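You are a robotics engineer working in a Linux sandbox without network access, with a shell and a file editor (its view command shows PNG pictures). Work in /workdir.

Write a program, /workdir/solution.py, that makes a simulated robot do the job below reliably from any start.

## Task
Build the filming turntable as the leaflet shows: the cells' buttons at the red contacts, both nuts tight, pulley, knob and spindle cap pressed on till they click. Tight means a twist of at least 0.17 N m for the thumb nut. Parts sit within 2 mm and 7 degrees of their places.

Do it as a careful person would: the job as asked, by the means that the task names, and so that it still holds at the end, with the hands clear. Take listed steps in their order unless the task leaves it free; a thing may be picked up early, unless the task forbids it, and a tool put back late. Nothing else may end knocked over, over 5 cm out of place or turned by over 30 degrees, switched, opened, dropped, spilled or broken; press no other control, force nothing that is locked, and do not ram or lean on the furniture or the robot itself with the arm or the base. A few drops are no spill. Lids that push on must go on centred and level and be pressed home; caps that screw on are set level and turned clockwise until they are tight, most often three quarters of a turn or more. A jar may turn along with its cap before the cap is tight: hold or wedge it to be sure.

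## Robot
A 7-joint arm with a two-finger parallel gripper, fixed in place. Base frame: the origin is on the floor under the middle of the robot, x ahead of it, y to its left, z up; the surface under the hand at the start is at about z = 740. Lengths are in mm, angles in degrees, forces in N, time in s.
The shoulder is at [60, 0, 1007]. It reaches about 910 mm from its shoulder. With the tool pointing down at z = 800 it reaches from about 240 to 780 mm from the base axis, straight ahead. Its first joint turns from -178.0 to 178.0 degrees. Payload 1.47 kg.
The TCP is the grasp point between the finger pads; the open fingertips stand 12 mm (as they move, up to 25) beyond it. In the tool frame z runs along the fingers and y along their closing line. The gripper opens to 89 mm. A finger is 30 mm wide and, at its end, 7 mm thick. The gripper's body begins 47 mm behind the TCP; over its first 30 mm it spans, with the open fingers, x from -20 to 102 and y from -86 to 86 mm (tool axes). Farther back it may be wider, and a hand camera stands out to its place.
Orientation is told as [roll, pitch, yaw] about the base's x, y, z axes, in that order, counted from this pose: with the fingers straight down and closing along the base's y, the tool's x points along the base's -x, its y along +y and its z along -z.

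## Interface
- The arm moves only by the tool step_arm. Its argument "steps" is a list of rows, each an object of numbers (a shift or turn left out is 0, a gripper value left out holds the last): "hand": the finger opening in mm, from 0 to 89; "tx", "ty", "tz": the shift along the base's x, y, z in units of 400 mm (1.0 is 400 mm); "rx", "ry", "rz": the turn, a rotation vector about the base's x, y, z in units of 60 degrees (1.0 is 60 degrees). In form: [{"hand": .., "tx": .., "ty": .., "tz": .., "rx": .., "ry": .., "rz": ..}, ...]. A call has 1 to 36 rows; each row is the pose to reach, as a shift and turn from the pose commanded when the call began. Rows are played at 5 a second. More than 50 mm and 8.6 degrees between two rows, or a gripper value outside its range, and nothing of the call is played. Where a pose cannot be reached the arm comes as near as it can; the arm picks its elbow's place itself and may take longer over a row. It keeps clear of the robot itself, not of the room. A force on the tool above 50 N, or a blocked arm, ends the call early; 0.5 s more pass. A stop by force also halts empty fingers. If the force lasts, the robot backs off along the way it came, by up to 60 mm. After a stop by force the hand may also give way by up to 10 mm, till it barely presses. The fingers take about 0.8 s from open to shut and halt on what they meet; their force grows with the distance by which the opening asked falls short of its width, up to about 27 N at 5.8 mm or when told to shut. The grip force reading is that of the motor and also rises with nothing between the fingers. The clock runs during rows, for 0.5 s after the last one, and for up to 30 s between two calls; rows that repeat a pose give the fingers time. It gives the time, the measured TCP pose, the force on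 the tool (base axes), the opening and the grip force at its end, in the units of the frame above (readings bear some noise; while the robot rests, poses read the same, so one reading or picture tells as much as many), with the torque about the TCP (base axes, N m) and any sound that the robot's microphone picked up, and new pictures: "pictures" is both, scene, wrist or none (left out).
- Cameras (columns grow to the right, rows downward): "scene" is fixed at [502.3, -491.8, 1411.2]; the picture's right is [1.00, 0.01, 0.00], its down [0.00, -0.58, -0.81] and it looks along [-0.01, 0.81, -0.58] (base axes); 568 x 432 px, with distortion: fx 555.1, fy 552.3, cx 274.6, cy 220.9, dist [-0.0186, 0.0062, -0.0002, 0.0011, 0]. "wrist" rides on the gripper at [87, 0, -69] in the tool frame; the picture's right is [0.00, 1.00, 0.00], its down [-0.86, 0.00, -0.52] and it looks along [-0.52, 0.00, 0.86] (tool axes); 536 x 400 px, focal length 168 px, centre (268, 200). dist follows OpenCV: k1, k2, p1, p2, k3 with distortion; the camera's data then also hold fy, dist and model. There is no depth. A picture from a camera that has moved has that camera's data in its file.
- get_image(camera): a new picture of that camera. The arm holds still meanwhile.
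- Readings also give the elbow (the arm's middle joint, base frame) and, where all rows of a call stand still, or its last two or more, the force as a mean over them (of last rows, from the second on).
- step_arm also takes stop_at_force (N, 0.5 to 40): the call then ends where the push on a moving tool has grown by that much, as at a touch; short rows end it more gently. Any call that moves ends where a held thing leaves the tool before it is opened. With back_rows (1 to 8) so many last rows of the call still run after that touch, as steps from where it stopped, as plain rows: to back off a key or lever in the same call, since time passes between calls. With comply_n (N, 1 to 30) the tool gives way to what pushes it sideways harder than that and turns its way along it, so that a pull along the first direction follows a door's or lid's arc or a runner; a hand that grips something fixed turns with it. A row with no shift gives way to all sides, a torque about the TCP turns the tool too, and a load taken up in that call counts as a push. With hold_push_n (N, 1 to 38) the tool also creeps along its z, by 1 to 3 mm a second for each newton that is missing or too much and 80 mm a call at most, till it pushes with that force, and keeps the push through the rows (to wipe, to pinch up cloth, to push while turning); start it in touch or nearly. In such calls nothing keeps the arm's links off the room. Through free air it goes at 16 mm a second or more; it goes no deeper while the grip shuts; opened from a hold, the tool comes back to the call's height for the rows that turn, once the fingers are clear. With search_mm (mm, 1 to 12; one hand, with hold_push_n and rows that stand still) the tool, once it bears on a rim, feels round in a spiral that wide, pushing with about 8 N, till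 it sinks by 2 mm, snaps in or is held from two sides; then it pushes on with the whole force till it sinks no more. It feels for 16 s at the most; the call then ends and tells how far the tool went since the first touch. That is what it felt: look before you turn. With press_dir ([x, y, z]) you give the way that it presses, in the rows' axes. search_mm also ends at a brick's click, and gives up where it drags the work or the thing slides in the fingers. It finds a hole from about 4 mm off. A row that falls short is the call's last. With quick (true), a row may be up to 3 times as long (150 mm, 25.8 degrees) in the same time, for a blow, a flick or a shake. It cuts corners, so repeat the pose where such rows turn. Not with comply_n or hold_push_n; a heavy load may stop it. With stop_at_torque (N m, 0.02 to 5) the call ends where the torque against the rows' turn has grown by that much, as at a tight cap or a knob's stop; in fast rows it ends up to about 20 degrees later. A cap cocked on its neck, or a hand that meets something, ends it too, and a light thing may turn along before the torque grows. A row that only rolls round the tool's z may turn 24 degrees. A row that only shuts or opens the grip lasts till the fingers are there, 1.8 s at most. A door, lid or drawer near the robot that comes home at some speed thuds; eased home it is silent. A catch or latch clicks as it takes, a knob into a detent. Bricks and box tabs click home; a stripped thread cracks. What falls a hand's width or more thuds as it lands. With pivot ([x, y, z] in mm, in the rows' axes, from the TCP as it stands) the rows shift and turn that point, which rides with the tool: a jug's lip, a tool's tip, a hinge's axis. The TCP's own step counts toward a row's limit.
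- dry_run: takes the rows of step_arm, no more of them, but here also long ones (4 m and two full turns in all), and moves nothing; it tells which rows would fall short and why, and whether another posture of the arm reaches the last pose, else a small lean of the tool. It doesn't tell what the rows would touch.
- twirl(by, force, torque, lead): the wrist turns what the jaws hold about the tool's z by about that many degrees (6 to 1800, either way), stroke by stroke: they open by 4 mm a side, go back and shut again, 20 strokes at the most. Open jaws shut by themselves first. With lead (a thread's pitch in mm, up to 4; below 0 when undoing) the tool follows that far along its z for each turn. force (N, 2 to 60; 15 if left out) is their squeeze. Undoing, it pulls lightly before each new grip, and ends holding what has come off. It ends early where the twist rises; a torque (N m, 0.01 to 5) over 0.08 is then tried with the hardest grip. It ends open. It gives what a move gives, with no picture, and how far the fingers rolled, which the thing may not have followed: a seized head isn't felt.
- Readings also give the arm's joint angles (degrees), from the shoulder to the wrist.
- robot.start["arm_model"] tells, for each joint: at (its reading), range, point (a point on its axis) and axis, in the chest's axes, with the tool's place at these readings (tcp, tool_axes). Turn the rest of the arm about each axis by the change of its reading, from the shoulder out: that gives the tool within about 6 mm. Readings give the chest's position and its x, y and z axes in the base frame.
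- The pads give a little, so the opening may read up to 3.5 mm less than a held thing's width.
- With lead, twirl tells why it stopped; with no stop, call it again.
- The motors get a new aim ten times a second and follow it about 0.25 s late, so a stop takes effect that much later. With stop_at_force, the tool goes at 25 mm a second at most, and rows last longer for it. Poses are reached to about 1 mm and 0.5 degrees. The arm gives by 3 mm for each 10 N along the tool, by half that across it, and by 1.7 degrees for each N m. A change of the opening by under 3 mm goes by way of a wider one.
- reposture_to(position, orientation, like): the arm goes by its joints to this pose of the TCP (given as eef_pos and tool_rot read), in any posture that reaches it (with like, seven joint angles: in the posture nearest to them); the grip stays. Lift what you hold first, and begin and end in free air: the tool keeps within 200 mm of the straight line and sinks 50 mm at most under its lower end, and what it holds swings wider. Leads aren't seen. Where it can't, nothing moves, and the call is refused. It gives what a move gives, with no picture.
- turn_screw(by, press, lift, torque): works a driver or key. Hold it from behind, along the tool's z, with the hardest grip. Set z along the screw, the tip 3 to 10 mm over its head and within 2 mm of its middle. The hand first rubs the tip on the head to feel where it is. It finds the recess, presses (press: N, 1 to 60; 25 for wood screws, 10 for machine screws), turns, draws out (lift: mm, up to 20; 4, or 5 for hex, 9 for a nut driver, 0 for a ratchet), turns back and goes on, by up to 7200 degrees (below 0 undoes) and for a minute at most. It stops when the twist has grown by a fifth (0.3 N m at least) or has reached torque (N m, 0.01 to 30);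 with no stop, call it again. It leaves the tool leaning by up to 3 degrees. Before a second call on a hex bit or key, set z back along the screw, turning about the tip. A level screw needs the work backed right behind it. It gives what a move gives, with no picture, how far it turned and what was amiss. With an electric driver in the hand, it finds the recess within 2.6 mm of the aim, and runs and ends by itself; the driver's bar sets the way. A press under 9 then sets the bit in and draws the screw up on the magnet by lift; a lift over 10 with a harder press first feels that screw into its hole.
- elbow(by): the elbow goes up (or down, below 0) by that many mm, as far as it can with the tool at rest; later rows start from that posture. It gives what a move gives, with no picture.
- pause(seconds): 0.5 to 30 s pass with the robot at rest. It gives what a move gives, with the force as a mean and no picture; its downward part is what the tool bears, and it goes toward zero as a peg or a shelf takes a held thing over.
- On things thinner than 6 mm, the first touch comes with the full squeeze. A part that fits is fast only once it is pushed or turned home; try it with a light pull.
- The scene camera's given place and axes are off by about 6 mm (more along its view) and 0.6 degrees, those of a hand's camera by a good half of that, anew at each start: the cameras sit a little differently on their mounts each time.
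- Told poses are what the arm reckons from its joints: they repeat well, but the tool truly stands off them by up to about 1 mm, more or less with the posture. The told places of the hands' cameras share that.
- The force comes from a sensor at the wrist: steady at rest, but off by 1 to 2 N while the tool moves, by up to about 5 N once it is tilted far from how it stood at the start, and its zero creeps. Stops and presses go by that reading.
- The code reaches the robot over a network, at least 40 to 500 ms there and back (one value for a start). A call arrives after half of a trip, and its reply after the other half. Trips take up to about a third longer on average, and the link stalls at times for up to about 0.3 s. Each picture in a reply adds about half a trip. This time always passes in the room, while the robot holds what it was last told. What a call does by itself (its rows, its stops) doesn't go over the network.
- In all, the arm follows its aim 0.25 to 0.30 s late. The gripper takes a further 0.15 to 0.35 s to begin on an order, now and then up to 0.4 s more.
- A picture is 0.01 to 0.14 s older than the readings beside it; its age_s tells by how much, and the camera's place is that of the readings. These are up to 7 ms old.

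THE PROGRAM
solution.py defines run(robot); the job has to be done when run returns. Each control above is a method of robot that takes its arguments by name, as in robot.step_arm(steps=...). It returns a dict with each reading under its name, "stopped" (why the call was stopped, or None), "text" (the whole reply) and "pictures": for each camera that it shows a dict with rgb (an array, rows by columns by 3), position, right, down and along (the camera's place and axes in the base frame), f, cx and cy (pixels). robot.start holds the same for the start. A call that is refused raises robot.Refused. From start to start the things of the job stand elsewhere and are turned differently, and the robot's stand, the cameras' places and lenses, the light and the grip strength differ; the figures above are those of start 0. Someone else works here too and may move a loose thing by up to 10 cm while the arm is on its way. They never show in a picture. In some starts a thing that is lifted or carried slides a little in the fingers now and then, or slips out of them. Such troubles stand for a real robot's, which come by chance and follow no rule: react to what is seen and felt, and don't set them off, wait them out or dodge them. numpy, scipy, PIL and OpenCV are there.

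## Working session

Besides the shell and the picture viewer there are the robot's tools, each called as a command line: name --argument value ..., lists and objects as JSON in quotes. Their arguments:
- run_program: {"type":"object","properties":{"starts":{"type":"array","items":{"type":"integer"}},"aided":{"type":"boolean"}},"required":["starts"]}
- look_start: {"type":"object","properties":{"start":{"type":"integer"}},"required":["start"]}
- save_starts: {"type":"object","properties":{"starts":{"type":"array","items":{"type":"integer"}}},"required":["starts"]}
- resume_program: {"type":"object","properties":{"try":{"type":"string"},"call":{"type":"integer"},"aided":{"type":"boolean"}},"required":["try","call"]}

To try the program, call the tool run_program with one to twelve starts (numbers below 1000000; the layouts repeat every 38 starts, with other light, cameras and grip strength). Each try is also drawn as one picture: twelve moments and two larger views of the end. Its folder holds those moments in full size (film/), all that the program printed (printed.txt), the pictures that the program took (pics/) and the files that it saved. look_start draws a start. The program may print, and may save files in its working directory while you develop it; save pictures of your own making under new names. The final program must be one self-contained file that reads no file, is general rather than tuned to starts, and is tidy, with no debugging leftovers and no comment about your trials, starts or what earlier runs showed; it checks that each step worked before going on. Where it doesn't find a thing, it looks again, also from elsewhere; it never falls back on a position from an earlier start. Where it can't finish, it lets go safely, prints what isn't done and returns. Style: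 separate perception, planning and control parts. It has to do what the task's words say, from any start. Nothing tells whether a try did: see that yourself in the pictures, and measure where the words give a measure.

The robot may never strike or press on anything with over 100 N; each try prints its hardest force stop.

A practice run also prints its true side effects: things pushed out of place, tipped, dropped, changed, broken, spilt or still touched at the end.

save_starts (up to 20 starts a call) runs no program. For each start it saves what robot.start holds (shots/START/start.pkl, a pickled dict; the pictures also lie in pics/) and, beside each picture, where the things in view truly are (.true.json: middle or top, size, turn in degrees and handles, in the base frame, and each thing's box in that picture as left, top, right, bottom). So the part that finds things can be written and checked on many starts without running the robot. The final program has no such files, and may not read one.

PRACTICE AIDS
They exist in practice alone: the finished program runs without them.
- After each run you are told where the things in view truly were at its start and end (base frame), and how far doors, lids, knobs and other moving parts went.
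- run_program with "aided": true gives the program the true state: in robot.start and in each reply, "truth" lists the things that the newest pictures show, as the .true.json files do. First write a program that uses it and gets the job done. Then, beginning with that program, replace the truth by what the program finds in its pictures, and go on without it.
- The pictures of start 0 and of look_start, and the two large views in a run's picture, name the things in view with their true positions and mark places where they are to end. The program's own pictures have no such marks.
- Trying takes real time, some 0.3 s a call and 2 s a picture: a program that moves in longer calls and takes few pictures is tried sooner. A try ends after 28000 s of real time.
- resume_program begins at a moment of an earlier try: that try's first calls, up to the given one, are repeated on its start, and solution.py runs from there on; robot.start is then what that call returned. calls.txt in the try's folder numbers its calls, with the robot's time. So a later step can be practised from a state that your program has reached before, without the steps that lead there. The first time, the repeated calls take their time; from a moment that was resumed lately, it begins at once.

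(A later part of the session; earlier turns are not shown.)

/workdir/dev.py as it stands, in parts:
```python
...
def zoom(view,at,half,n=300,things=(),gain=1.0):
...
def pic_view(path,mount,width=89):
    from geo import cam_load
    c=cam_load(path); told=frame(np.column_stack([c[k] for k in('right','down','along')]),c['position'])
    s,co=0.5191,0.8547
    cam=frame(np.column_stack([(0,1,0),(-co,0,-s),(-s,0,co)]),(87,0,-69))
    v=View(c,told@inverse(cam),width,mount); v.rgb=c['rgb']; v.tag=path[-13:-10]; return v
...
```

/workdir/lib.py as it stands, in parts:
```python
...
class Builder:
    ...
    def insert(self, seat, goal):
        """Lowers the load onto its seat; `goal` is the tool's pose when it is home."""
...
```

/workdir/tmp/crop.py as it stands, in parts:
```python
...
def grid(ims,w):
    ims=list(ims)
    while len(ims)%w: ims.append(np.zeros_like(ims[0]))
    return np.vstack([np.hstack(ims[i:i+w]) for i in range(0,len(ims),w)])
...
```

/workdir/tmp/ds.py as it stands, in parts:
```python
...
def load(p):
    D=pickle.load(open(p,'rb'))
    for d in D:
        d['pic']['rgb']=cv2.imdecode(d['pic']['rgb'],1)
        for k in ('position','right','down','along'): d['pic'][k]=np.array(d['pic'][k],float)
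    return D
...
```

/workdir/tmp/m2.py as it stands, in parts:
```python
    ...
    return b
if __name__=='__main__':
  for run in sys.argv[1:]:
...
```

run_program --starts '[76,85,97,98,106,102,111,81,105,113]' --aided true

```text
start 76: the program ran to its end; ended at 1635 s after 553 calls; force stops 0; side effects: none; picture: runs/021_start76/film.png
truly, at the start (base frame, mm): turntable base middle [541.0, 367.0, 773.0], turned -56.0 degrees; small motor middle [559.0, 100.0, 752.0], turned -29.0 degrees; idler wheel middle [401.0, 309.0, 747.0], turned -34.0 degrees; thrust bearing middle [233.0, 445.0, 744.0], turned -123.0 degrees; drive wheel middle [354.0, 466.0, 748.0], turned -34.0 degrees; steel ball middle [726.0, 363.0, 748.0], turned 30.0 degrees; steel ball middle [634.0, 52.0, 748.0], turned -95.0 degrees; steel ball middle [799.0, 129.0, 748.0], turned 152.0 degrees; steel ball middle [656.0, 90.0, 748.0], turned 13.0 degrees; cell cover middle [773.0, 249.0, 759.0], turned -45.0 degrees; control board middle [866.0, 241.0, 755.0], turned -25.0 degrees; turntable platter middle [371.0, 711.0, 747.0], turned -131.0 degrees; walnut riser middle [295.0, 540.0, 757.0], turned 164.0 degrees; drive pulley middle [487.0, 252.0, 746.0], turned -96.0 degrees; teal cell middle [667.0, 203.0, 757.0], turned -45.0 degrees; teal cell middle [726.0, 143.0, 757.0], turned -45.0 degrees
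truly, at the end (base frame, mm): turntable base middle [541.0, 367.0, 773.0], turned -56.0 degrees; small motor middle [546.0, 358.0, 762.0], turned 123.0 degrees; idler wheel middle [401.0, 309.0, 747.0], turned -34.0 degrees; thrust bearing middle [511.0, 411.0, 762.0], turned -147.0 degrees; drive wheel middle [354.0, 466.0, 748.0], turned -34.0 degrees; steel ball middle [726.0, 363.0, 748.0], turned 30.0 degrees; steel ball middle [634.0, 52.0, 748.0], turned -95.0 degrees; steel ball middle [799.0, 129.0, 748.0], turned 152.0 degrees; steel ball middle [656.0, 90.0, 748.0], turned 13.0 degrees; cell cover middle [611.0, 325.0, 777.0], turned -56.0 degrees; control board middle [555.0, 279.0, 769.0], turned -56.0 degrees; turntable platter middle [371.0, 711.0, 747.0], turned -131.0 degrees; walnut riser middle [295.0, 540.0, 757.0], turned 164.0 degrees; drive pulley middle [487.0, 252.0, 746.0], turned -96.0 degrees; teal cell middle [599.0, 317.0, 763.0], turned -56.0 degrees; thumb nut middle [636.0, 288.0, 785.0], turned -31.0 degrees
Trying again: the pulley is not to be found
Trying again: the pulley is not to be found
Trying again: the pulley is not to be found
Trying again: the pulley is not to be found
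Trying again: the pulley is not to be found
Trying again: the pulley is not to be found
Stopped, as the attempts are used up. Not fitted: pulley, drive wheel, idler wheel, ball, ball, ball, ball, platter, spindle cap, riser

start 85: the program ran to its end; ended at 1596 s after 531 calls; force stops 0; side effects: none; picture: runs/021_start85/film.png
truly, at the start (base frame, mm): turntable base middle [537.0, 485.0, 773.0], turned -48.0 degrees; small motor middle [444.0, 302.0, 752.0], turned -49.0 degrees; idler wheel middle [487.0, 255.0, 747.0], turned 86.0 degrees; thrust bearing middle [389.0, 359.0, 744.0], turned 150.0 degrees; drive wheel middle [267.0, 502.0, 748.0], turned -108.0 degrees; steel ball middle [782.0, 206.0, 756.0], turned -124.0 degrees; steel ball middle [744.0, 92.0, 748.0], turned 30.0 degrees; steel ball middle [719.0, 433.0, 748.0], turned 175.0 degrees; steel ball middle [580.0, 283.0, 748.0], turned -147.0 degrees; cell cover middle [781.0, 300.0, 759.0], turned -44.0 degrees; control board middle [832.0, 241.0, 759.0], turned 52.0 degrees; turntable platter middle [392.0, 749.0, 747.0], turned 145.0 degrees; walnut riser middle [328.0, 585.0, 757.0], turned 73.0 degrees; drive pulley middle [455.0, 378.0, 746.0], turned -161.0 degrees; teal cell middle [675.0, 251.0, 757.0], turned -44.0 degrees; teal cell middle [736.0, 193.0, 757.0], turned -44.0 degrees
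truly, at the end (base frame, mm): turntable base middle [537.0, 483.0, 773.0], turned -47.0 degrees; small motor middle [544.0, 476.0, 762.0], turned 136.0 degrees; cell cover middle [612.0, 452.0, 777.0], turned -47.0 degrees; control board middle [563.0, 399.0, 769.0], turned -47.0 degrees; turntable platter middle [501.0, 522.0, 791.0], turned 125.0 degrees; walnut riser middle [502.0, 522.0, 806.0], turned -29.0 degrees; drive pulley middle [544.0, 476.0, 773.0], turned -74.0 degrees; teal cell middle [601.0, 443.0, 763.0], turned -48.0 degrees; thumb nut middle [642.0, 420.0, 785.0], turned -159.0 degrees; thumb nut middle [583.0, 485.0, 785.0], turned -9.0 degrees; speed knob middle [563.0, 399.0, 779.0], turned 5.0 degrees; turntable leaflet middle [727.0, 604.0, 873.0], turned -45.0 degrees; parts rest middle [733.0, 251.0, 748.0], turned -44.0 degrees
Trying again: the motor met something above its seat
Trying again: the motor was not seated
Trying again: the arm was stopped in row 10: the held thing left the tool; the commanded pose is now the measured one
The turntable is built.

start 97: the program ran to its end; ended at 1420 s after 500 calls; force stops 0; side effects: none; picture: runs/021_start97/film.png
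truly, at the start (base frame, mm): turntable base middle [449.0, 527.0, 773.0], turned 136.0 degrees; small motor middle [556.0, 588.0, 752.0], turned 0.0 degrees; idler wheel middle [219.0, 592.0, 747.0], turned 61.0 degrees; thrust bearing middle [260.0, 566.0, 744.0], turned -48.0 degrees; drive wheel middle [194.0, 778.0, 748.0], turned 92.0 degrees; steel ball middle [564.0, 148.0, 748.0], turned -52.0 degrees; steel ball middle [697.0, 245.0, 748.0], turned -171.0 degrees; steel ball middle [664.0, 177.0, 748.0], turned -81.0 degrees; steel ball middle [499.0, 293.0, 748.0], turned 41.0 degrees; cell cover middle [702.0, 394.0, 759.0], turned -47.0 degrees; control board middle [588.0, 216.0, 751.0], turned -93.0 degrees; turntable platter middle [315.0, 711.0, 747.0], turned -45.0 degrees; walnut riser middle [136.0, 632.0, 757.0], turned 171.0 degrees; drive pulley middle [384.0, 424.0, 746.0], turned 165.0 degrees; teal cell middle [594.0, 351.0, 757.0], turned -47.0 degrees; teal cell middle [651.0, 289.0, 757.0], turned -47.0 degrees
truly, at the end (base frame, mm): turntable base middle [448.0, 526.0, 773.0], turned 136.0 degrees; cell cover middle [371.0, 553.0, 777.0], turned 137.0 degrees; control board middle [416.0, 609.0, 769.0], turned 136.0 degrees; turntable platter middle [486.0, 489.0, 791.0], turned -74.0 degrees; walnut riser middle [487.0, 490.0, 806.0], turned 125.0 degrees; teal cell middle [361.0, 542.0, 763.0], turned 136.0 degrees; thumb nut middle [339.0, 583.0, 785.0], turned 93.0 degrees; thumb nut middle [403.0, 522.0, 785.0], turned 103.0 degrees; speed knob middle [416.0, 609.0, 779.0], turned 95.0 degrees; parts rest middle [652.0, 347.0, 748.0], turned -47.0 degrees; turntable leaflet middle [639.0, 688.0, 873.0], turned -45.0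 degrees
Trying again: the arm was stopped in row 19: the held thing left the tool; the commanded pose is now the measured one
Trying again: the cover cannot be taken where it lies
Trying again: the cover cannot be taken where it lies
Trying again: the arm was stopped in row 19: the held thing left the tool; the commanded pose is now the measured one
Trying again: the arm was stopped in row 11: the held thing left the tool; the commanded pose is now the measured one
The turntable is built.

start 98: the program ran to its end; ended at 1110 s after 384 calls; force stops 0; side effects: none; picture: runs/021_start98/film.png
truly, at the start (base frame, mm): turntable base middle [411.0, 483.0, 773.0], turned -47.0 degrees; small motor middle [241.0, 369.0, 752.0], turned 150.0 degrees; idler wheel middle [128.0, 694.0, 747.0], turned 32.0 degrees; thrust bearing middle [215.0, 510.0, 744.0], turned -119.0 degrees; drive wheel middle [137.0, 530.0, 748.0], turned -56.0 degrees; steel ball middle [530.0, 90.0, 748.0], turned 4.0 degrees; steel ball middle [603.0, 415.0, 748.0], turned -147.0 degrees; steel ball middle [325.0, 393.0, 748.0], turned -119.0 degrees; steel ball middle [390.0, 338.0, 748.0], turned -50.0 degrees; cell cover middle [654.0, 305.0, 759.0], turned -41.0 degrees; control board middle [446.0, 179.0, 761.0], turned -61.0 degrees; turntable platter middle [253.0, 665.0, 747.0], turned -49.0 degrees; walnut riser middle [102.0, 617.0, 757.0], turned -127.0 degrees; drive pulley middle [305.0, 447.0, 746.0], turned 156.0 degrees; teal cell middle [551.0, 252.0, 757.0], turned -41.0 degrees; teal cell middle [614.0, 196.0, 757.0], turned -41.0 degrees
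truly, at the end (base frame, mm): turntable base middle [411.0, 483.0, 773.0], turned -47.0 degrees; cell cover middle [486.0, 453.0, 777.0], turned 132.0 degrees; control board middle [437.0, 399.0, 769.0], turned -47.0 degrees; turntable platter middle [375.0, 523.0, 791.0], turned -66.0 degrees; walnut riser middle [377.0, 523.0, 806.0], turned -160.0 degrees; thumb nut middle [457.0, 484.0, 785.0], turned -140.0 degrees; thumb nut middle [517.0, 420.0, 785.0], turned 71.0 degrees; speed knob middle [437.0, 399.0, 779.0], turned -62.0 degrees; turntable leaflet middle [568.0, 618.0, 873.0], turned -45.0 degrees; parts rest middle [609.0, 254.0, 748.0], turned -41.0 degrees
The turntable is built.

start 106: the program ran to its end; ended at 1456 s after 450 calls; force stops 0; side effects: none; picture: runs/021_start106/film.png
truly, at the start (base frame, mm): turntable base middle [604.0, 432.0, 773.0], turned -42.0 degrees; small motor middle [389.0, 379.0, 752.0], turned 100.0 degrees; idler wheel middle [302.0, 629.0, 747.0], turned -161.0 degrees; thrust bearing middle [481.0, 337.0, 744.0], turned -134.0 degrees; drive wheel middle [264.0, 496.0, 748.0], turned -142.0 degrees; steel ball middle [338.0, 353.0, 748.0], turned -132.0 degrees; steel ball middle [610.0, 226.0, 748.0], turned 138.0 degrees; steel ball middle [444.0, 284.0, 748.0], turned 54.0 degrees; steel ball middle [520.0, 354.0, 748.0], turned 63.0 degrees; cell cover middle [833.0, 273.0, 759.0], turned -46.0 degrees; control board middle [558.0, 266.0, 751.0], turned 17.0 degrees; turntable platter middle [451.0, 602.0, 747.0], turned -53.0 degrees; walnut riser middle [238.0, 590.0, 757.0], turned -13.0 degrees; drive pulley middle [419.0, 316.0, 746.0], turned -170.0 degrees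; teal cell middle [726.0, 228.0, 757.0], turned -46.0 degrees; teal cell middle [784.0, 168.0, 757.0], turned -46.0 degrees
truly, at the end (base frame, mm): turntable base middle [604.0, 431.0, 773.0], turned -42.0 degrees; small motor middle [611.0, 425.0, 762.0], turned -43.0 degrees; cell cover middle [682.0, 408.0, 777.0], turned -42.0 degrees; control board middle [638.0, 349.0, 769.0], turned -42.0 degrees; turntable platter middle [564.0, 467.0, 791.0], turned -65.0 degrees; walnut riser middle [565.0, 467.0, 806.0], turned -40.0 degrees; drive pulley middle [611.0, 425.0, 773.0], turned 103.0 degrees; teal cell middle [672.0, 397.0, 763.0], turned -43.0 degrees; thumb nut middle [649.0, 437.0, 785.0], turned -21.0 degrees; thumb nut middle [715.0, 378.0, 785.0], turned -111.0 degrees; speed knob middle [638.0, 349.0, 779.0], turned 1.0 degrees; turntable leaflet middle [698.0, 635.0, 873.0], turned -47.0 degrees; parts rest middle [784.0, 226.0, 748.0], turned -46.0 degrees
Trying again: the motor was not seated
The turntable is built.

start 102: the program ran to its end; ended at 1190 s after 407 calls; force stops 0; side effects: none; picture: runs/021_start102/film.png
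truly, at the start (base frame, mm): turntable base middle [569.0, 428.0, 773.0], turned -50.0 degrees; small motor middle [615.0, 102.0, 752.0], turned -171.0 degrees; idler wheel middle [246.0, 538.0, 747.0], turned -44.0 degrees; thrust bearing middle [338.0, 404.0, 744.0], turned -102.0 degrees; drive wheel middle [285.0, 482.0, 748.0], turned 65.0 degrees; steel ball middle [658.0, 58.0, 748.0], turned 154.0 degrees; steel ball middle [712.0, 305.0, 756.0], turned -32.0 degrees; steel ball middle [619.0, 202.0, 748.0], turned 127.0 degrees; steel ball middle [676.0, 160.0, 748.0], turned 1.0 degrees; cell cover middle [808.0, 285.0, 759.0], turned -45.0 degrees; control board middle [764.0, 58.0, 751.0], turned -128.0 degrees; turntable platter middle [438.0, 710.0, 747.0], turned -3.0 degrees; walnut riser middle [336.0, 565.0, 757.0], turned 6.0 degrees; drive pulley middle [401.0, 340.0, 746.0], turned 69.0 degrees; teal cell middle [702.0, 238.0, 757.0], turned -45.0 degrees; teal cell middle [761.0, 179.0, 757.0], turned -45.0 degrees
truly, at the end (base frame, mm): turntable base middle [569.0, 428.0, 773.0], turned -50.0 degrees; small motor middle [575.0, 420.0, 762.0], turned 130.0 degrees; cell cover middle [643.0, 395.0, 777.0], turned -49.0 degrees; control board middle [592.0, 343.0, 769.0], turned -50.0 degrees; turntable platter middle [534.0, 469.0, 791.0], turned -23.0 degrees; walnut riser middle [535.0, 469.0, 806.0], turned -13.0 degrees; drive pulley middle [575.0, 420.0, 773.0], turned -26.0 degrees; teal cell middle [632.0, 385.0, 763.0], turned -50.0 degrees; thumb nut middle [672.0, 361.0, 785.0], turned -3.0 degrees; thumb nut middle [615.0, 428.0, 785.0], turned 168.0 degrees; speed knob middle [592.0, 343.0, 779.0], turned 151.0 degrees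; turntable leaflet middle [750.0, 558.0, 873.0], turned -43.0 degrees; parts rest middle [760.0, 237.0, 748.0], turned -45.0 degrees
The turntable is built.

start 111: the program ran to its end; ended at 1158 s after 423 calls; force stops 0; side effects: none; picture: runs/021_start111/film.png
truly, at the start (base frame, mm): turntable base middle [529.0, 491.0, 773.0], turned -49.0 degrees; small motor middle [378.0, 387.0, 752.0], turned -7.0 degrees; idler wheel middle [221.0, 612.0, 747.0], turned -48.0 degrees; thrust bearing middle [158.0, 626.0, 744.0], turned -81.0 degrees; drive wheel middle [276.0, 570.0, 748.0], turned 26.0 degrees; steel ball middle [533.0, 223.0, 748.0], turned 151.0 degrees; steel ball middle [710.0, 277.0, 756.0], turned 150.0 degrees; steel ball middle [490.0, 381.0, 748.0], turned -52.0 degrees; steel ball middle [657.0, 331.0, 756.0], turned -105.0 degrees; cell cover middle [738.0, 356.0, 759.0], turned -45.0 degrees; control board middle [530.0, 189.0, 751.0], turned 140.0 degrees; turntable platter middle [373.0, 651.0, 747.0], turned -42.0 degrees; walnut riser middle [305.0, 761.0, 757.0], turned -31.0 degrees; drive pulley middle [436.0, 373.0, 746.0], turned 80.0 degrees; teal cell middle [631.0, 309.0, 757.0], turned -45.0 degrees; teal cell middle [691.0, 249.0, 757.0], turned -45.0 degrees
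truly, at the end (base frame, mm): turntable base middle [529.0, 491.0, 773.0], turned -49.0 degrees; small motor middle [535.0, 484.0, 762.0], turned 129.0 degrees; cell cover middle [604.0, 458.0, 777.0], turned -50.0 degrees; control board middle [553.0, 406.0, 769.0], turned -49.0 degrees; turntable platter middle [495.0, 531.0, 791.0], turned -49.0 degrees; walnut riser middle [495.0, 532.0, 806.0], turned -50.0 degrees; teal cell middle [593.0, 448.0, 763.0], turned -49.0 degrees; thumb nut middle [633.0, 425.0, 785.0], turned 158.0 degrees; thumb nut middle [575.0, 491.0, 785.0], turned 66.0 degrees; speed knob middle [553.0, 406.0, 779.0], turned 138.0 degrees; turntable leaflet middle [606.0, 705.0, 873.0], turned -49.0 degrees; parts rest middle [689.0, 307.0, 748.0], turned -45.0 degrees
The turntable is built.

start 81: the program ran to its end; ended at 1265 s after 404 calls; force stops 0; side effects: none; picture: runs/021_start81/film.png
truly, at the start (base frame, mm): turntable base middle [473.0, 559.0, 773.0], turned -52.0 degrees; small motor middle [327.0, 407.0, 752.0], turned -9.0 degrees; idler wheel middle [171.0, 568.0, 747.0], turned 9.0 degrees; thrust bearing middle [439.0, 405.0, 744.0], turned -13.0 degrees; drive wheel middle [162.0, 671.0, 748.0], turned -5.0 degrees; steel ball middle [602.0, 214.0, 748.0], turned 146.0 degrees; steel ball middle [424.0, 333.0, 748.0], turned 22.0 degrees; steel ball middle [556.0, 258.0, 748.0], turned -91.0 degrees; steel ball middle [574.0, 143.0, 748.0], turned -70.0 degrees; cell cover middle [702.0, 411.0, 759.0], turned -44.0 degrees; control board middle [756.0, 284.0, 751.0], turned -132.0 degrees; turntable platter middle [292.0, 734.0, 747.0], turned -53.0 degrees; walnut riser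 middle [268.0, 556.0, 757.0], turned 132.0 degrees; drive pulley middle [318.0, 505.0, 746.0], turned 81.0 degrees; teal cell middle [596.0, 363.0, 757.0], turned -44.0 degrees; teal cell middle [656.0, 304.0, 757.0], turned -44.0 degrees
truly, at the end (base frame, mm): turntable base middle [472.0, 559.0, 773.0], turned -52.0 degrees; small motor middle [478.0, 551.0, 762.0], turned 128.0 degrees; cell cover middle [545.0, 521.0, 777.0], turned 128.0 degrees; control board middle [492.0, 473.0, 769.0], turned -52.0 degrees; turntable platter middle [439.0, 601.0, 791.0], turned -75.0 degrees; walnut riser middle [440.0, 601.0, 806.0], turned 111.0 degrees; drive pulley middle [478.0, 551.0, 773.0], turned 149.0 degrees; teal cell middle [534.0, 513.0, 763.0], turned -52.0 degrees; thumb nut middle [518.0, 556.0, 785.0], turned -13.0 degrees; thumb nut middle [573.0, 487.0, 785.0], turned 63.0 degrees; speed knob middle [492.0, 473.0, 779.0], turned 46.0 degrees; turntable leaflet middle [630.0, 702.0, 873.0], turned -43.0 degrees; parts rest middle [654.0, 362.0, 748.0], turned -44.0 degrees
The turntable is built.

start 105: the program ran to its end; ended at 1634 s after 518 calls; force stops 0; side effects: none; picture: runs/021_start105/film.png
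truly, at the start (base frame, mm): turntable base middle [512.0, 447.0, 773.0], turned 123.0 degrees; small motor middle [582.0, 119.0, 752.0], turned 114.0 degrees; idler wheel middle [339.0, 580.0, 747.0], turned -32.0 degrees; thrust bearing middle [356.0, 385.0, 744.0], turned 58.0 degrees; drive wheel middle [246.0, 464.0, 748.0], turned 88.0 degrees; steel ball middle [309.0, 433.0, 748.0], turned 108.0 degrees; steel ball middle [721.0, 87.0, 748.0], turned -43.0 degrees; steel ball middle [559.0, 165.0, 748.0], turned -99.0 degrees; steel ball middle [794.0, 323.0, 748.0], turned 145.0 degrees; cell cover middle [711.0, 293.0, 759.0], turned -45.0 degrees; control board middle [464.0, 234.0, 757.0], turned 40.0 degrees; turntable platter middle [372.0, 713.0, 747.0], turned -142.0 degrees; walnut riser middle [246.0, 621.0, 757.0], turned -123.0 degrees; drive pulley middle [430.0, 336.0, 746.0], turned -77.0 degrees; teal cell middle [605.0, 246.0, 757.0], turned -45.0 degrees; teal cell middle [664.0, 187.0, 757.0], turned -45.0 degrees
truly, at the end (base frame, mm): turntable base middle [512.0, 447.0, 773.0], turned 123.0 degrees; small motor middle [506.0, 456.0, 762.0], turned -57.0 degrees; cell cover middle [443.0, 491.0, 777.0], turned 123.0 degrees; control board middle [500.0, 536.0, 769.0], turned 123.0 degrees; turntable platter middle [540.0, 403.0, 791.0], turned -169.0 degrees; walnut riser middle [540.0, 403.0, 806.0], turned -151.0 degrees; teal cell middle [430.0, 483.0, 763.0], turned 123.0 degrees; thumb nut middle [467.0, 454.0, 785.0], turned -133.0 degrees; thumb nut middle [419.0, 528.0, 785.0], turned 50.0 degrees; speed knob middle [500.0, 536.0, 779.0], turned 17.0 degrees; parts rest middle [663.0, 245.0, 748.0], turned -45.0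 degrees; turntable leaflet middle [674.0, 582.0, 873.0], turned -45.0 degrees
Trying again: the thumb nut is not to be found
Trying again: the thumb nut is not to be found
The turntable is built.

start 113: the program ran to its end; ended at 1409 s after 495 calls; force stops 0; side effects: none; picture: runs/021_start113/film.png
truly, at the start (base frame, mm): turntable base middle [527.0, 464.0, 773.0], turned -45.0 degrees; small motor middle [445.0, 315.0, 752.0], turned -153.0 degrees; idler wheel middle [339.0, 322.0, 747.0], turned -110.0 degrees; thrust bearing middle [223.0, 643.0, 744.0], turned -113.0 degrees; drive wheel middle [130.0, 525.0, 748.0], turned 60.0 degrees; steel ball middle [684.0, 56.0, 748.0], turned 41.0 degrees; steel ball middle [531.0, 199.0, 761.0], turned 170.0 degrees; steel ball middle [637.0, 66.0, 748.0], turned 17.0 degrees; steel ball middle [735.0, 225.0, 756.0], turned -41.0 degrees; cell cover middle [724.0, 307.0, 759.0], turned -43.0 degrees; control board middle [765.0, 96.0, 751.0], turned 12.0 degrees; turntable platter middle [311.0, 582.0, 747.0], turned -45.0 degrees; walnut riser middle [225.0, 484.0, 757.0], turned -57.0 degrees; drive pulley middle [387.0, 343.0, 746.0], turned 160.0 degrees; teal cell middle [620.0, 257.0, 757.0], turned -43.0 degrees; teal cell middle [681.0, 200.0, 757.0], turned -43.0 degrees
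truly, at the end (base frame, mm): turntable base middle [527.0, 463.0, 773.0], turned -45.0 degrees; small motor middle [535.0, 457.0, 762.0], turned 131.0 degrees; cell cover middle [604.0, 437.0, 777.0], turned -45.0 degrees; control board middle [558.0, 380.0, 769.0], turned -45.0 degrees; turntable platter middle [490.0, 501.0, 791.0], turned -60.0 degrees; walnut riser middle [489.0, 501.0, 806.0], turned -86.0 degrees; drive pulley middle [535.0, 457.0, 773.0], turned 70.0 degrees; teal cell middle [594.0, 425.0, 763.0], turned -45.0 degrees; thumb nut middle [573.0, 467.0, 785.0], turned -126.0 degrees; thumb nut middle [635.0, 405.0, 785.0], turned -154.0 degrees; speed knob middle [558.0, 380.0, 779.0], turned -8.0 degrees; turntable leaflet middle [660.0, 595.0, 873.0], turned -46.0 degrees; parts rest middle [678.0, 258.0, 748.0], turned -43.0 degrees
Trying again: the motor was not seated
Trying again: the motor was not seated
The turntable is built.
```

```bash
cd /workdir; tmp/sm.sh 021_start76 021_start85 021_start97 021_start106 021_start105 021_start113 | cut -c1-620
```

```text
### 021_start76 table 739.6  grip 24.8
   | RAW out of reach, approached as far as the arm can: row 1 ; RAW out of reach, approached as far as the arm can: row 1 ; RAW out of reach, approached as far as the arm can: row 1 ; RAW out of reach, approached as far as the arm can: row 1
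  cover 198.7 call 57 | draw
  thumb nut 260.7 call 78 | N2261:55s,51,6s,0s stops3
  thumb nut 408.7 call 125 | N2335:85s,51,51,24s stops2
  control board 609.0 call 186 | move aside control board ; stage 19.3 ; RAW out of reach, approached as far as the arm can: row 1
  motor 695.6 call 216 | d[0.12, 0.34, 5.78]
  pulley 774.6 call 246 | not there [487.93 252.68 739.6 ] ; not there [-22.69 703.41 743.66] ; not there [487.38 252.42 739.6 ] ; not there [ 35.01 411.38 751.47] ; RAW out of reach, approached as far as the arm can: row 1 ; not there [107.54 450.07 739.6 ] ; !! trouble the pulley is not to be found call 291 ; RAW out of reach, approached as far as the arm can: row 1 ; not there [487.72 252.88 739.6 ] ; not there [218.18 843.23 744.29] ; not there [218.18 843.23 744.29] ; not there [218.18 843.23 744.29] ; RAW out of reach, approached as far as the arm can: row 1 ; not there [487.5 252.77 739.6 ] ; not there [14
### 021_start85 table 739.7  grip 27.5
   | RAW out of reach, approached as far as the arm can: row 1
  cover 209.5 call 54 | draw
  thumb nut 279.1 call 75 | N2243:14s,33s,17s,15s stops4
  thumb nut 494.5 call 154 | N2208:73s,30s,2s,1s stops4
  control board 742.7 call 245 | move aside control board ; stage 12.5 ; peck [1. 0. 0.] 7.2 ; peck [0.5 0.87 0. ] 7.1 ; peck [-0.5 0.87 0. ] 7.3
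  motor 838.5 call 279 | slide 3.25 0 0.31 still [0.09] best 3.25 0 ; !! trouble the motor met something above its seat call 289 ; d[0.02, 0.18, 5.68] ; d[-2.44, -0.29, 1.38] ; ex[-3.9, 0.17, 3.35] 0.65/0.18 ; ex[-3.82, 0.05, 2.68] 0.62/0.24 ; move aside motor ; stage 9.84 ; !! trouble the motor was not seated call 326 ; d[-0.41, 1.17, 5.77]
  pulley 1074.3 call 359 | ex[-0.15, 0.45, -0.52] 0.38/0.34
  drive wheel 1116.5 call 374 | slide 2.5 0 0.86 still [0.63] best 2.5 0 0 ; d[-0.44, 0.09, 37.2] ; d[-0.24, -2.38, -1.9]
  idler wheel 1172.4 call 389 | d[-0.28, 1.05, -2.5]
  platter 1387.8 call 459 | stage 10.0
  riser 1509.6 call 501 | !! trouble  row 10: the held thing left the tool call 509 ; LOST riser from [328.85 584.61 739.7 ] at [399.1 565.7 851.4] call 513 [([374.0, 554.0, 757.0], 0)]
### 021_start97 table 739.65 grip 28.5
   | RAW out of reach, approached as far as the arm can: row 1 ; RAW out of reach, approached as far as the arm can: row 1 ; RAW out of reach, approached as far as the arm can: row 1
  cell 76.0 call 24 | slide 2.5 0 0.71 still [0.57] best 2.0 -4 
  cover 206.2 call 58 | draw ; !! trouble  row 19: the held thing left the tool call 73 ; LOST cover from [661.75 355.93 756.65] at [527.2 474.9 837.8] call 77 [([576.0, 441.0, 751.0], 2)] ; move aside cover ; !! trouble the cover cannot be taken where it lies call 83 ; move aside cover ; !! trouble the cover cannot be taken where it lies call 90
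  thumb nut 372.2 call 117 | N2259:21s,51,9s,6s stops3
  thumb nut 573.4 call 196 | N2275:59s,51,18s,12s stops3
  motor 811.3 call 271 | stage 8.09 ; !! trouble  row 19: the held thing left the tool call 291 ; LOST motor from [439.59 339.21 739.65] at [447.9 524.4 837.5] call 295 [([445.0, 466.0, 762.0], 0)]
  pulley 957.3 call 326 | not there [383.64 423.48 739.65] ; slide 1.75 0 0.75 still [0.6] best 2.0 0 0 ; d[-0.24, -0.41, -1.78]S ; d[-0.24, -0.41, -1.78]S ; d[-0.24, -0.69, -1.88]S ; ex[0.66, -0.03, 0.59] 0.38/0.34
  drive wheel 1001.0 call 343 | stage 9.86
  idler wheel 1070.9 call 369 | !! trouble  row 11: the held thing left the tool call 377 ; LOST idler wheel from [219.15 591.34 739.65] at [339. 566.6 828.8] call 381 [([244.0, 589.0, 747.0], 0), ([487.0, 490.0, 775.0], 0
  ball 1180.9 call 411 | slide 7.5 0 0.28 still [-0.19] best 7.5 0 
  riser 1370.0 call 483 | d[0.07, -1.49, 10.41]
### 021_start106 table 741.0  grip 24.8
   | RAW out of reach, approached as far as the arm can: row 1
  cover 199.4 call 54 | draw
  thumb nut 268.3 call 75 | ex[0.17, -0.15, -0.37] 0.39/0.38 ; N2225:41s,17s,17s,14s stops4
  thumb nut 527.2 call 144 | ex[-0.11, -0.13, 0.0] 0.36/0.35 ; N2239:7s,51,17s,16s stops3
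  motor 863.1 call 241 | d[0.12, 0.42, 6.1] ; d[-3.34, -0.97, 1.9] ; ex[-3.26, -0.14, 1.05] 0.52/0.26 ; ex[-4.05, -0.09, 3.68] 0.5/0.2 ; move aside motor ; stage 4.21 ; !! trouble the motor was not seated call 270 ; d[0.33, 1.05, 6.04]
  pulley 1042.5 call 303 | d[0.27, 0.99, 8.23] ; d[0.27, 0.99, 8.23]
  idler wheel 1126.9 call 333 | slide 1.5 0 0.75 still [0.56] best 1.5 0 0 ; d[-0.5, 1.06, -1.4]
  ball 1168.3 call 347 | d[-0.23, 1.38, 3.12]
  ball 1205.6 call 361 | d[-0.14, 1.38, 3.27]
  ball 1245.2 call 375 | ex[0.41, 0.69, -0.23] 0.62/0.5
  ball 1283.4 call 389 | ex[0.44, -0.62, 0.67] 0.67/0.5
  spindle cap 1363.4 call 417 | ex[-0.42, -0.64, -0.72] 0.84/0.71
  riser 1404.4 call 433 | d[0.02, 1.24, 10.59]
### 021_start105 table 740.0  grip 27.6
   | RAW out of reach, approached as far as the arm can: row 1 ; RAW out of reach, approached as far as the arm can: row 1
  cell 162.2 call 40 | d[0.32, -0.55, 8.2]
  cover 212.7 call 57 | d[-0.67, -1.11, 11.2]
  thumb nut 259.4 call 73 | not there [474. 201.62 740. ] ; N2210:29s,30s,1s,0s stops4
  thumb nut 425.1 call 124 | move aside control board ; stage 6.05 ; not there [586.49 -7.09 747.89] ; not there [598.96 -14.79 740. ] ; not there [440.48 144.51 740. ] ; RAW out of reach, approached as far as the arm can: row 1 ; not there [473.82 201.42 740. ] ; not there [625.3 247.01 748. ] ; not there [110.81 784.73 750.63] ; not there [363.83 147.07 740. ] ; !! trouble the thumb nut is not to be found call 187 ; RAW out of reach, approached as far as the arm can: row 1 ; RAW out of reach, approached as far as the arm can: row 1 ; not there [593.62 -14.47 740. ] ; not there [129.49 860.6 740. ] ; not there [
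  motor 1106.3 call 338 | d[0.37, -0.09, 7.03] ; d[-1.44, 0.6, 0.23] ; RAW out of reach, approached as far as the arm can: row 1
  pulley 1203.6 call 370 | d[0.39, -1.17, 7.71] ; d[0.39, -1.17, 7.71] ; ex[0.65, 0.19, 1.68] 0.4/0.39
  ball 1410.8 call 442 | ex[-0.06, 1.02, -1.91] 0.58/0.46
  ball 1458.8 call 458 | ex[0.2, 0.77, -0.2] 0.46/0.37
### 021_start113 table 739.7  grip 28.2
   | RAW out of reach, approached as far as the arm can: row 1
  cell 150.9 call 38 | d[0.5, 0.73, 8.4]
  thumb nut 235.6 call 68 | N2194:89s,27s,0s,0s stops4
  thumb nut 418.4 call 135 | move aside ball ; stage 0.49 ; N2206:69s,17s,15s,15s stops4
  motor 732.6 call 254 | d[-0.2, 0.29, 5.32] ; d[-1.69, 0.08, 2.12] ; ex[-2.6, 0.13, 2.02] 0.62/0.3 ; ex[-3.06, 0.13, 3.91] 0.56/0.23 ; move aside motor ; stage 4.22 ; !! trouble the motor was not seated call 283 ; d[-0.07, 0.69, 5.46] ; d[-2.13, -1.35, 1.76] ; ex[-2.51, -0.46, 2.04] 0.64/0.32 ; ex[-3.33, -0.47, 4.17] 0.53/0.19 ; move aside motor ; stage 6.73 ; !! trouble the motor was not seated call 315
  drive wheel 1037.5 call 362 | RAW out of reach, approached as far as the arm can: row 1
  ball 1118.0 call 391 | slide 1.0 0 0.35 still [0.24] best 1.0 0 0 ; ex[0.06, -0.13, 0.66] 0.35/0.36
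  ball 1159.0 call 405 | ex[0.29, -1.18, -4.92] -0.07/0.24 ; ex[0.1, 0.85, -0.47] 0.37/0.34
  ball 1243.2 call 435 | ex[0.2, -0.9, -1.22] 0.44/0.35
```

```bash
cd /workdir && cat tmp/v5.py; awk '/== pulley/{f=1} f' runs/021_start76/log.txt | head -14 | cut -c1-200; grep -n "found pulley" runs/021_*/log.txt | cut -c1-150 | grep -v '\[\]' | head -20; grep "seen pulley" runs/02*/log.txt | awk '{print $1, $(NF-1)}' | tr '\n' ' ' | sed 's/runs.//g; s/.log.txt://g' | cut -c1-900
```

```text
import sys; sys.path.insert(0,'.')
from dev import *
# usage: RUN "(x,y,z)" half firstP [lastP] -> nearest pics among P-numbers
run=sys.argv[1]; st=pickle.load(open(sorted(glob.glob(f'runs/{run}/state*.pkl'))[-1],'rb'))
at=np.array(eval(sys.argv[2]),float); half=float(sys.argv[3]); ims=[]
paths=sorted(glob.glob(f'runs/{run}/pics/*_wrist.png')); a=int(sys.argv[4]); b=int(sys.argv[5]) if sys.argv[5:] else len(paths)-1
V=[(k,pic_view(paths[k],st['mount'])) for k in range(a,min(b+1,len(paths)))]
V=sorted([kv for kv in V if kv[1].shows(at[None])[0] or b-a<4],key=lambda kv:norm(kv[1].pose[:3,3]-at))[:int(sys.argv[6]) if sys.argv[6:] else 8]
for k,v in V:
    im=zoom(v,at,half,280); cv2.putText(im,'P%d %d'%(k,norm(v.pose[:3,3]-at)),(5,18),0,.6,(0,255,255),2); ims.append(im)
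cv2.imwrite('tmp/o.png',grid(ims,min(4,len(ims))))
== pulley 774.6 call 246
     777.2 P92 [430.5 179.8 810.7] w 88.8 0.1 F [-0.1  0.2 -0.1] T [-0.02 -0.01  0.01] 
     779.2 P93 [396.4 238.2 810.7] w 88.8 0.0 F [-0.1 -0.1 -0.4] T [ 0.02 -0.03  0.01] 
  seen pulley [487.49 252.26 739.6 ] [-0.44 -0.42  0.  ] 0.19 0
  found pulley 1 []
  not there [487.93 252.68 739.6 ]
     781.9 P94 [437.4 167.9 860.4] w 88.8 0.1 F [-0.3  0.2 -0.3] T [-0.04 -0.05  0.02] 
     784.2 P95 [389.  249.9 860.1] w 88.8 0.1 F [-0.4  0.1 -0.3] T [-0.01 -0.05  0.  ] 
  found pulley 1 []
     788.6 P96 [221.3 587.7 827.3] w 88.8 0.1 F [0.1 0.3 0.2] T [-0.06  0.    0.02] 
     791.0 P97 [ 95.8 483.1 827.3] w 88.8 0.0 F [-0.1  0.5  0. ] T [-0.05 -0.02 -0.01] 
     793.3 P98 [145.9 341.  826.8] w 88.8 0.1 F [-0.2  0.5  0.3] T [-0.08 -0.02  0.  ] 
     795.8 P99 [258.1 252.4 827.4] w 88.8 0.0 F [0.1 0.6 0.4] T [-0.1   0.03 -0.02] 
     798.4 P100 [342.3 120.2 826.9] w 88.8 0.1 F [-0.3  0.6  0.3] T [-0.09 -0.02 -0.03] 
runs/021_start102/log.txt:37:  found pulley 0 [(array([401.46, 340.66, 740.5 ]), np.float64(0.64), 0)]
runs/021_start105/log.txt:38:  found pulley 0 [(array([429.42, 336.39, 740.  ]), np.float64(0.76), 0)]
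runs/021_start106/log.txt:37:  found pulley 0 [(array([418.97, 315.89, 741.  ]), np.float64(0.71), 0)]
runs/021_start111/log.txt:38:  found pulley 0 [(array([435.11, 371.83, 740.2 ]), np.float64(0.79), 0)]
runs/021_start113/log.txt:37:  found pulley 0 [(array([385.29, 343.26, 739.7 ]), np.float64(0.74), 0)]
runs/021_start76/log.txt:40:  found pulley 0 [(array([487.21, 252.79, 739.6 ]), np.float64(0.75), 0)]
runs/021_start76/log.txt:474:  found pulley 0 [(array([-22.69, 703.41, 743.66]), np.float64(0.21), 0)]
runs/021_start76/log.txt:493:  found pulley 0 [(array([487.38, 252.42, 739.6 ]), np.float64(0.75), 0)]
runs/021_start76/log.txt:502:  found pulley 0 [(array([ 35.01, 411.38, 751.47]), np.float64(0.23), 0)]
runs/021_start76/log.txt:506:  found pulley 0 [(array([107.54, 450.07, 739.6 ]), np.float64(0.4), 0)]
runs/021_start76/log.txt:544:  found pulley 0 [(array([487.72, 252.88, 739.6 ]), np.float64(0.66), 0)]
runs/021_start76/log.txt:553:  found pulley 0 [(array([218.18, 843.23, 744.29]), np.float64(0.24), 0)]
runs/021_start76/log.txt:559:  found pulley 0 [(array([218.18, 843.23, 744.29]), np.float64(0.24), 0)]
runs/021_start76/log.txt:565:  found pulley 0 [(array([218.18, 843.23, 744.29]), np.float64(0.24), 0)]
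runs/021_start76/log.txt:582:  found pulley 0 [(array([487.5 , 252.77, 739.6 ]), np.float64(0.77), 0)]
runs/021_start76/log.txt:592:  found pulley 0 [(array([141.44, 826.99, 752.99]), np.float64(0.23), 0)]
runs/021_start76/log.txt:598:  found pulley 0 [(array([ 53.93, 671.25, 739.6 ]), np.float64(0.21), 0)]
runs/021_start76/log.txt:605:  found pulley 0 [(array([ 20.81, 413.57, 752.78]), np.float64(0.21), 0)]
runs/021_start76/log.txt:609:  found pulley 0 [(array([ 96.77, 450.74, 739.6 ]), np.float64(0.48), 0)]
runs/021_start76/log.txt:644:  found pulley 0 [(array([219.85, 842.01, 746.68]), np.float64(0.18), 0)]
020_start42 0.77 020_start48 0.81 020_start50 0.81 020_start50 0.59 020_start52 0.86 020_start52 0.77 021_start102 0.74 021_start105 0.51 021_start106 0.81 021_start106 0.46 021_start111 0.88 021_start111 0.86 021_start111 0.63 021_start113 0.85 021_start113 0.59 021_start76 0.84 021_start76 0.19 021_start76 -0.13 021_start76 0.22 021_start76 0.14 021_start76 0.12 021_start76 0.22 021_start76 -0.03 021_start76 -0.04 021_start76 0.01 021_start76 0.22 021_start76 -0.1 021_start76 -0.13 021_start76 0.19 021_start76 0.12 021_start76 -0.03 021_start76 -0.04 021_start76 -0.02 021_start76 0.21 021_start76 0.21 021_start76 0.16 021_start76 -0.07 021_start76 0.22 021_start76 0.07 021_start76 0.22 021_start76 0.18 021_start76 0.17 021_start76 0.11 021_start76 0.2 021_start76 0.16 021_start76 0.19 021_start76 -0.14 021_start76 -0.0 021_start76 0.01 021_start76 0.22 021_start81 0.73 021_start85 0.86
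```

```bash
cd /workdir && export OMP_NUM_THREADS=1 OPENBLAS_NUM_THREADS=1; grep -n "seen pulley" runs/021_start97/log.txt | cut -c1-120; awk '/== pulley/{f=1} f' runs/021_start97/log.txt | head -3 | cut -c1-60; awk '/== thumb nut 259/{f=1} f' runs/021_start105/log.txt | head -6 | cut -c1-120; grep "found thumb" runs/021_start105/log.txt | grep -v '\[\]' | cut -c1-150 | head -12;  grep "seen thumb" runs/021_start105/log.txt | grep "\[47[34]" | cut -c1-100
cat > tmp/v7.py <<'E'
import sys; sys.path.insert(0,'.')
from tmp.c1 import *
def crops(items,half,n=240,cols=6,gain=1.0):
    ims=[]
    for run,at,ps in items:
        st=pickle.load(open(sorted(glob.glob(f'runs/{run}/state*.pkl'))[-1],'rb')); paths=sorted(glob.glob(f'runs/{run}/pics/*_wrist.png'))
        for k in ps:
            v=pic_view(paths[k],st['mount']); im=zoom(v,np.array(at,float),half,n,gain=gain); cv2.putText(im,'%s P%d'%(run[9:],k),(5,18),0,.5,(0,255,255),1); ims.append(im)
    cv2.imwrite('tmp/o.png',grid(ims,min(cols,len(ims))))
if __name__=='__main__': crops(eval(sys.argv[1]),*map(eval,sys.argv[2:]))
E
```

```text
547:  seen pulley [383.64 423.48 739.65] [ 0.51 -0.11  0.  ] 0.85 0
577:  seen pulley [389.7  425.56 739.65] [6.06 2.08 0.  ] -0.28 0
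582:  seen pulley [348.57 386.   739.65] [ 0.11 -0.02  0.  ] 0.81 0
== pulley 957.3 call 326
     961.0 P129 [357.4 333.6 811.3] w 88.8 0.1 F [-0.1  0.4 
     963.0 P130 [303.8 374.5 811.6] w 88.8 0.0 F [0.  0.5 0.
== thumb nut 259.4 call 73
     263.5 P40 [410.  133.6 811.2] w 88.7 0.0 F [-0.4  0.   0.6] T [-0.02 -0.06  0.  ] 
     265.7 P41 [380.5 194.2 811.2] w 88.7 0.0 F [0.  0.2 0.7] T [-0.04 -0.01  0.  ] 
  seen control board [466.18 230.23 745.52] [ 0.12 -0.16 -0.63] 0.75 22
  seen knob [440.11 263.63 740.  ] [-0.02  0.18  0.  ] 0.83 0
  seen thumb nut [473.81 201.5  740.  ] [-0.19 -0.11  0.  ] 0.15 0
  found thumb nut 0 [(array([474.  , 201.62, 740.  ]), np.float64(0.78), 0), (array([620.01,  91.69, 740.  ]), np.float64(0.71), 0)]
  found thumb nut 0 [(array([586.49,  -7.09, 747.89]), np.float64(0.3), 0)]
  found thumb nut 0 [(array([598.96, -14.79, 740.  ]), np.float64(0.31), 0)]
  found thumb nut 0 [(array([440.48, 144.51, 740.  ]), np.float64(0.24), 0)]
  found thumb nut 0 [(array([473.82, 201.42, 740.  ]), np.float64(0.83), 0)]
  found thumb nut 0 [(array([625.3 , 247.01, 748.  ]), np.float64(0.25), 0)]
  found thumb nut 0 [(array([110.81, 784.73, 750.63]), np.float64(0.22), 0)]
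  found thumb nut 0 [(array([363.83, 147.07, 740.  ]), np.float64(0.22), 0)]
  found thumb nut 0 [(array([593.62, -14.47, 740.  ]), np.float64(0.31), 0)]
  found thumb nut 0 [(array([129.49, 860.6 , 740.  ]), np.float64(0.17), 0)]
  found thumb nut 0 [(array([585.5 ,  -4.69, 740.  ]), np.float64(0.23), 0)]
  found thumb nut 0 [(array([473.78, 201.43, 740.  ]), np.float64(0.82), 0)]
  seen thumb nut [473.81 201.5  740.  ] [-0.19 -0.11  0.  ] 0.15 0
  seen thumb nut [473.83 201.34 740.  ] [ 0.   -0.08  0.  ] 0.17 0
  seen thumb nut [473.79 201.3  740.  ] [ 0.01 -0.13  0.  ] 0.21 0
  seen thumb nut [474.07 201.4  740.  ] [ 0.08 -0.4   0.  ] 0.45 0
```

```bash
cd /workdir && export OMP_NUM_THREADS=1 OPENBLAS_NUM_THREADS=1; python tmp/v7.py "[('021_start76',(487.5,252.3,746),[92,93,94,95]),('021_start105',(474,201.5,746),[40,41])]" 28
```

```text
(no output)
```

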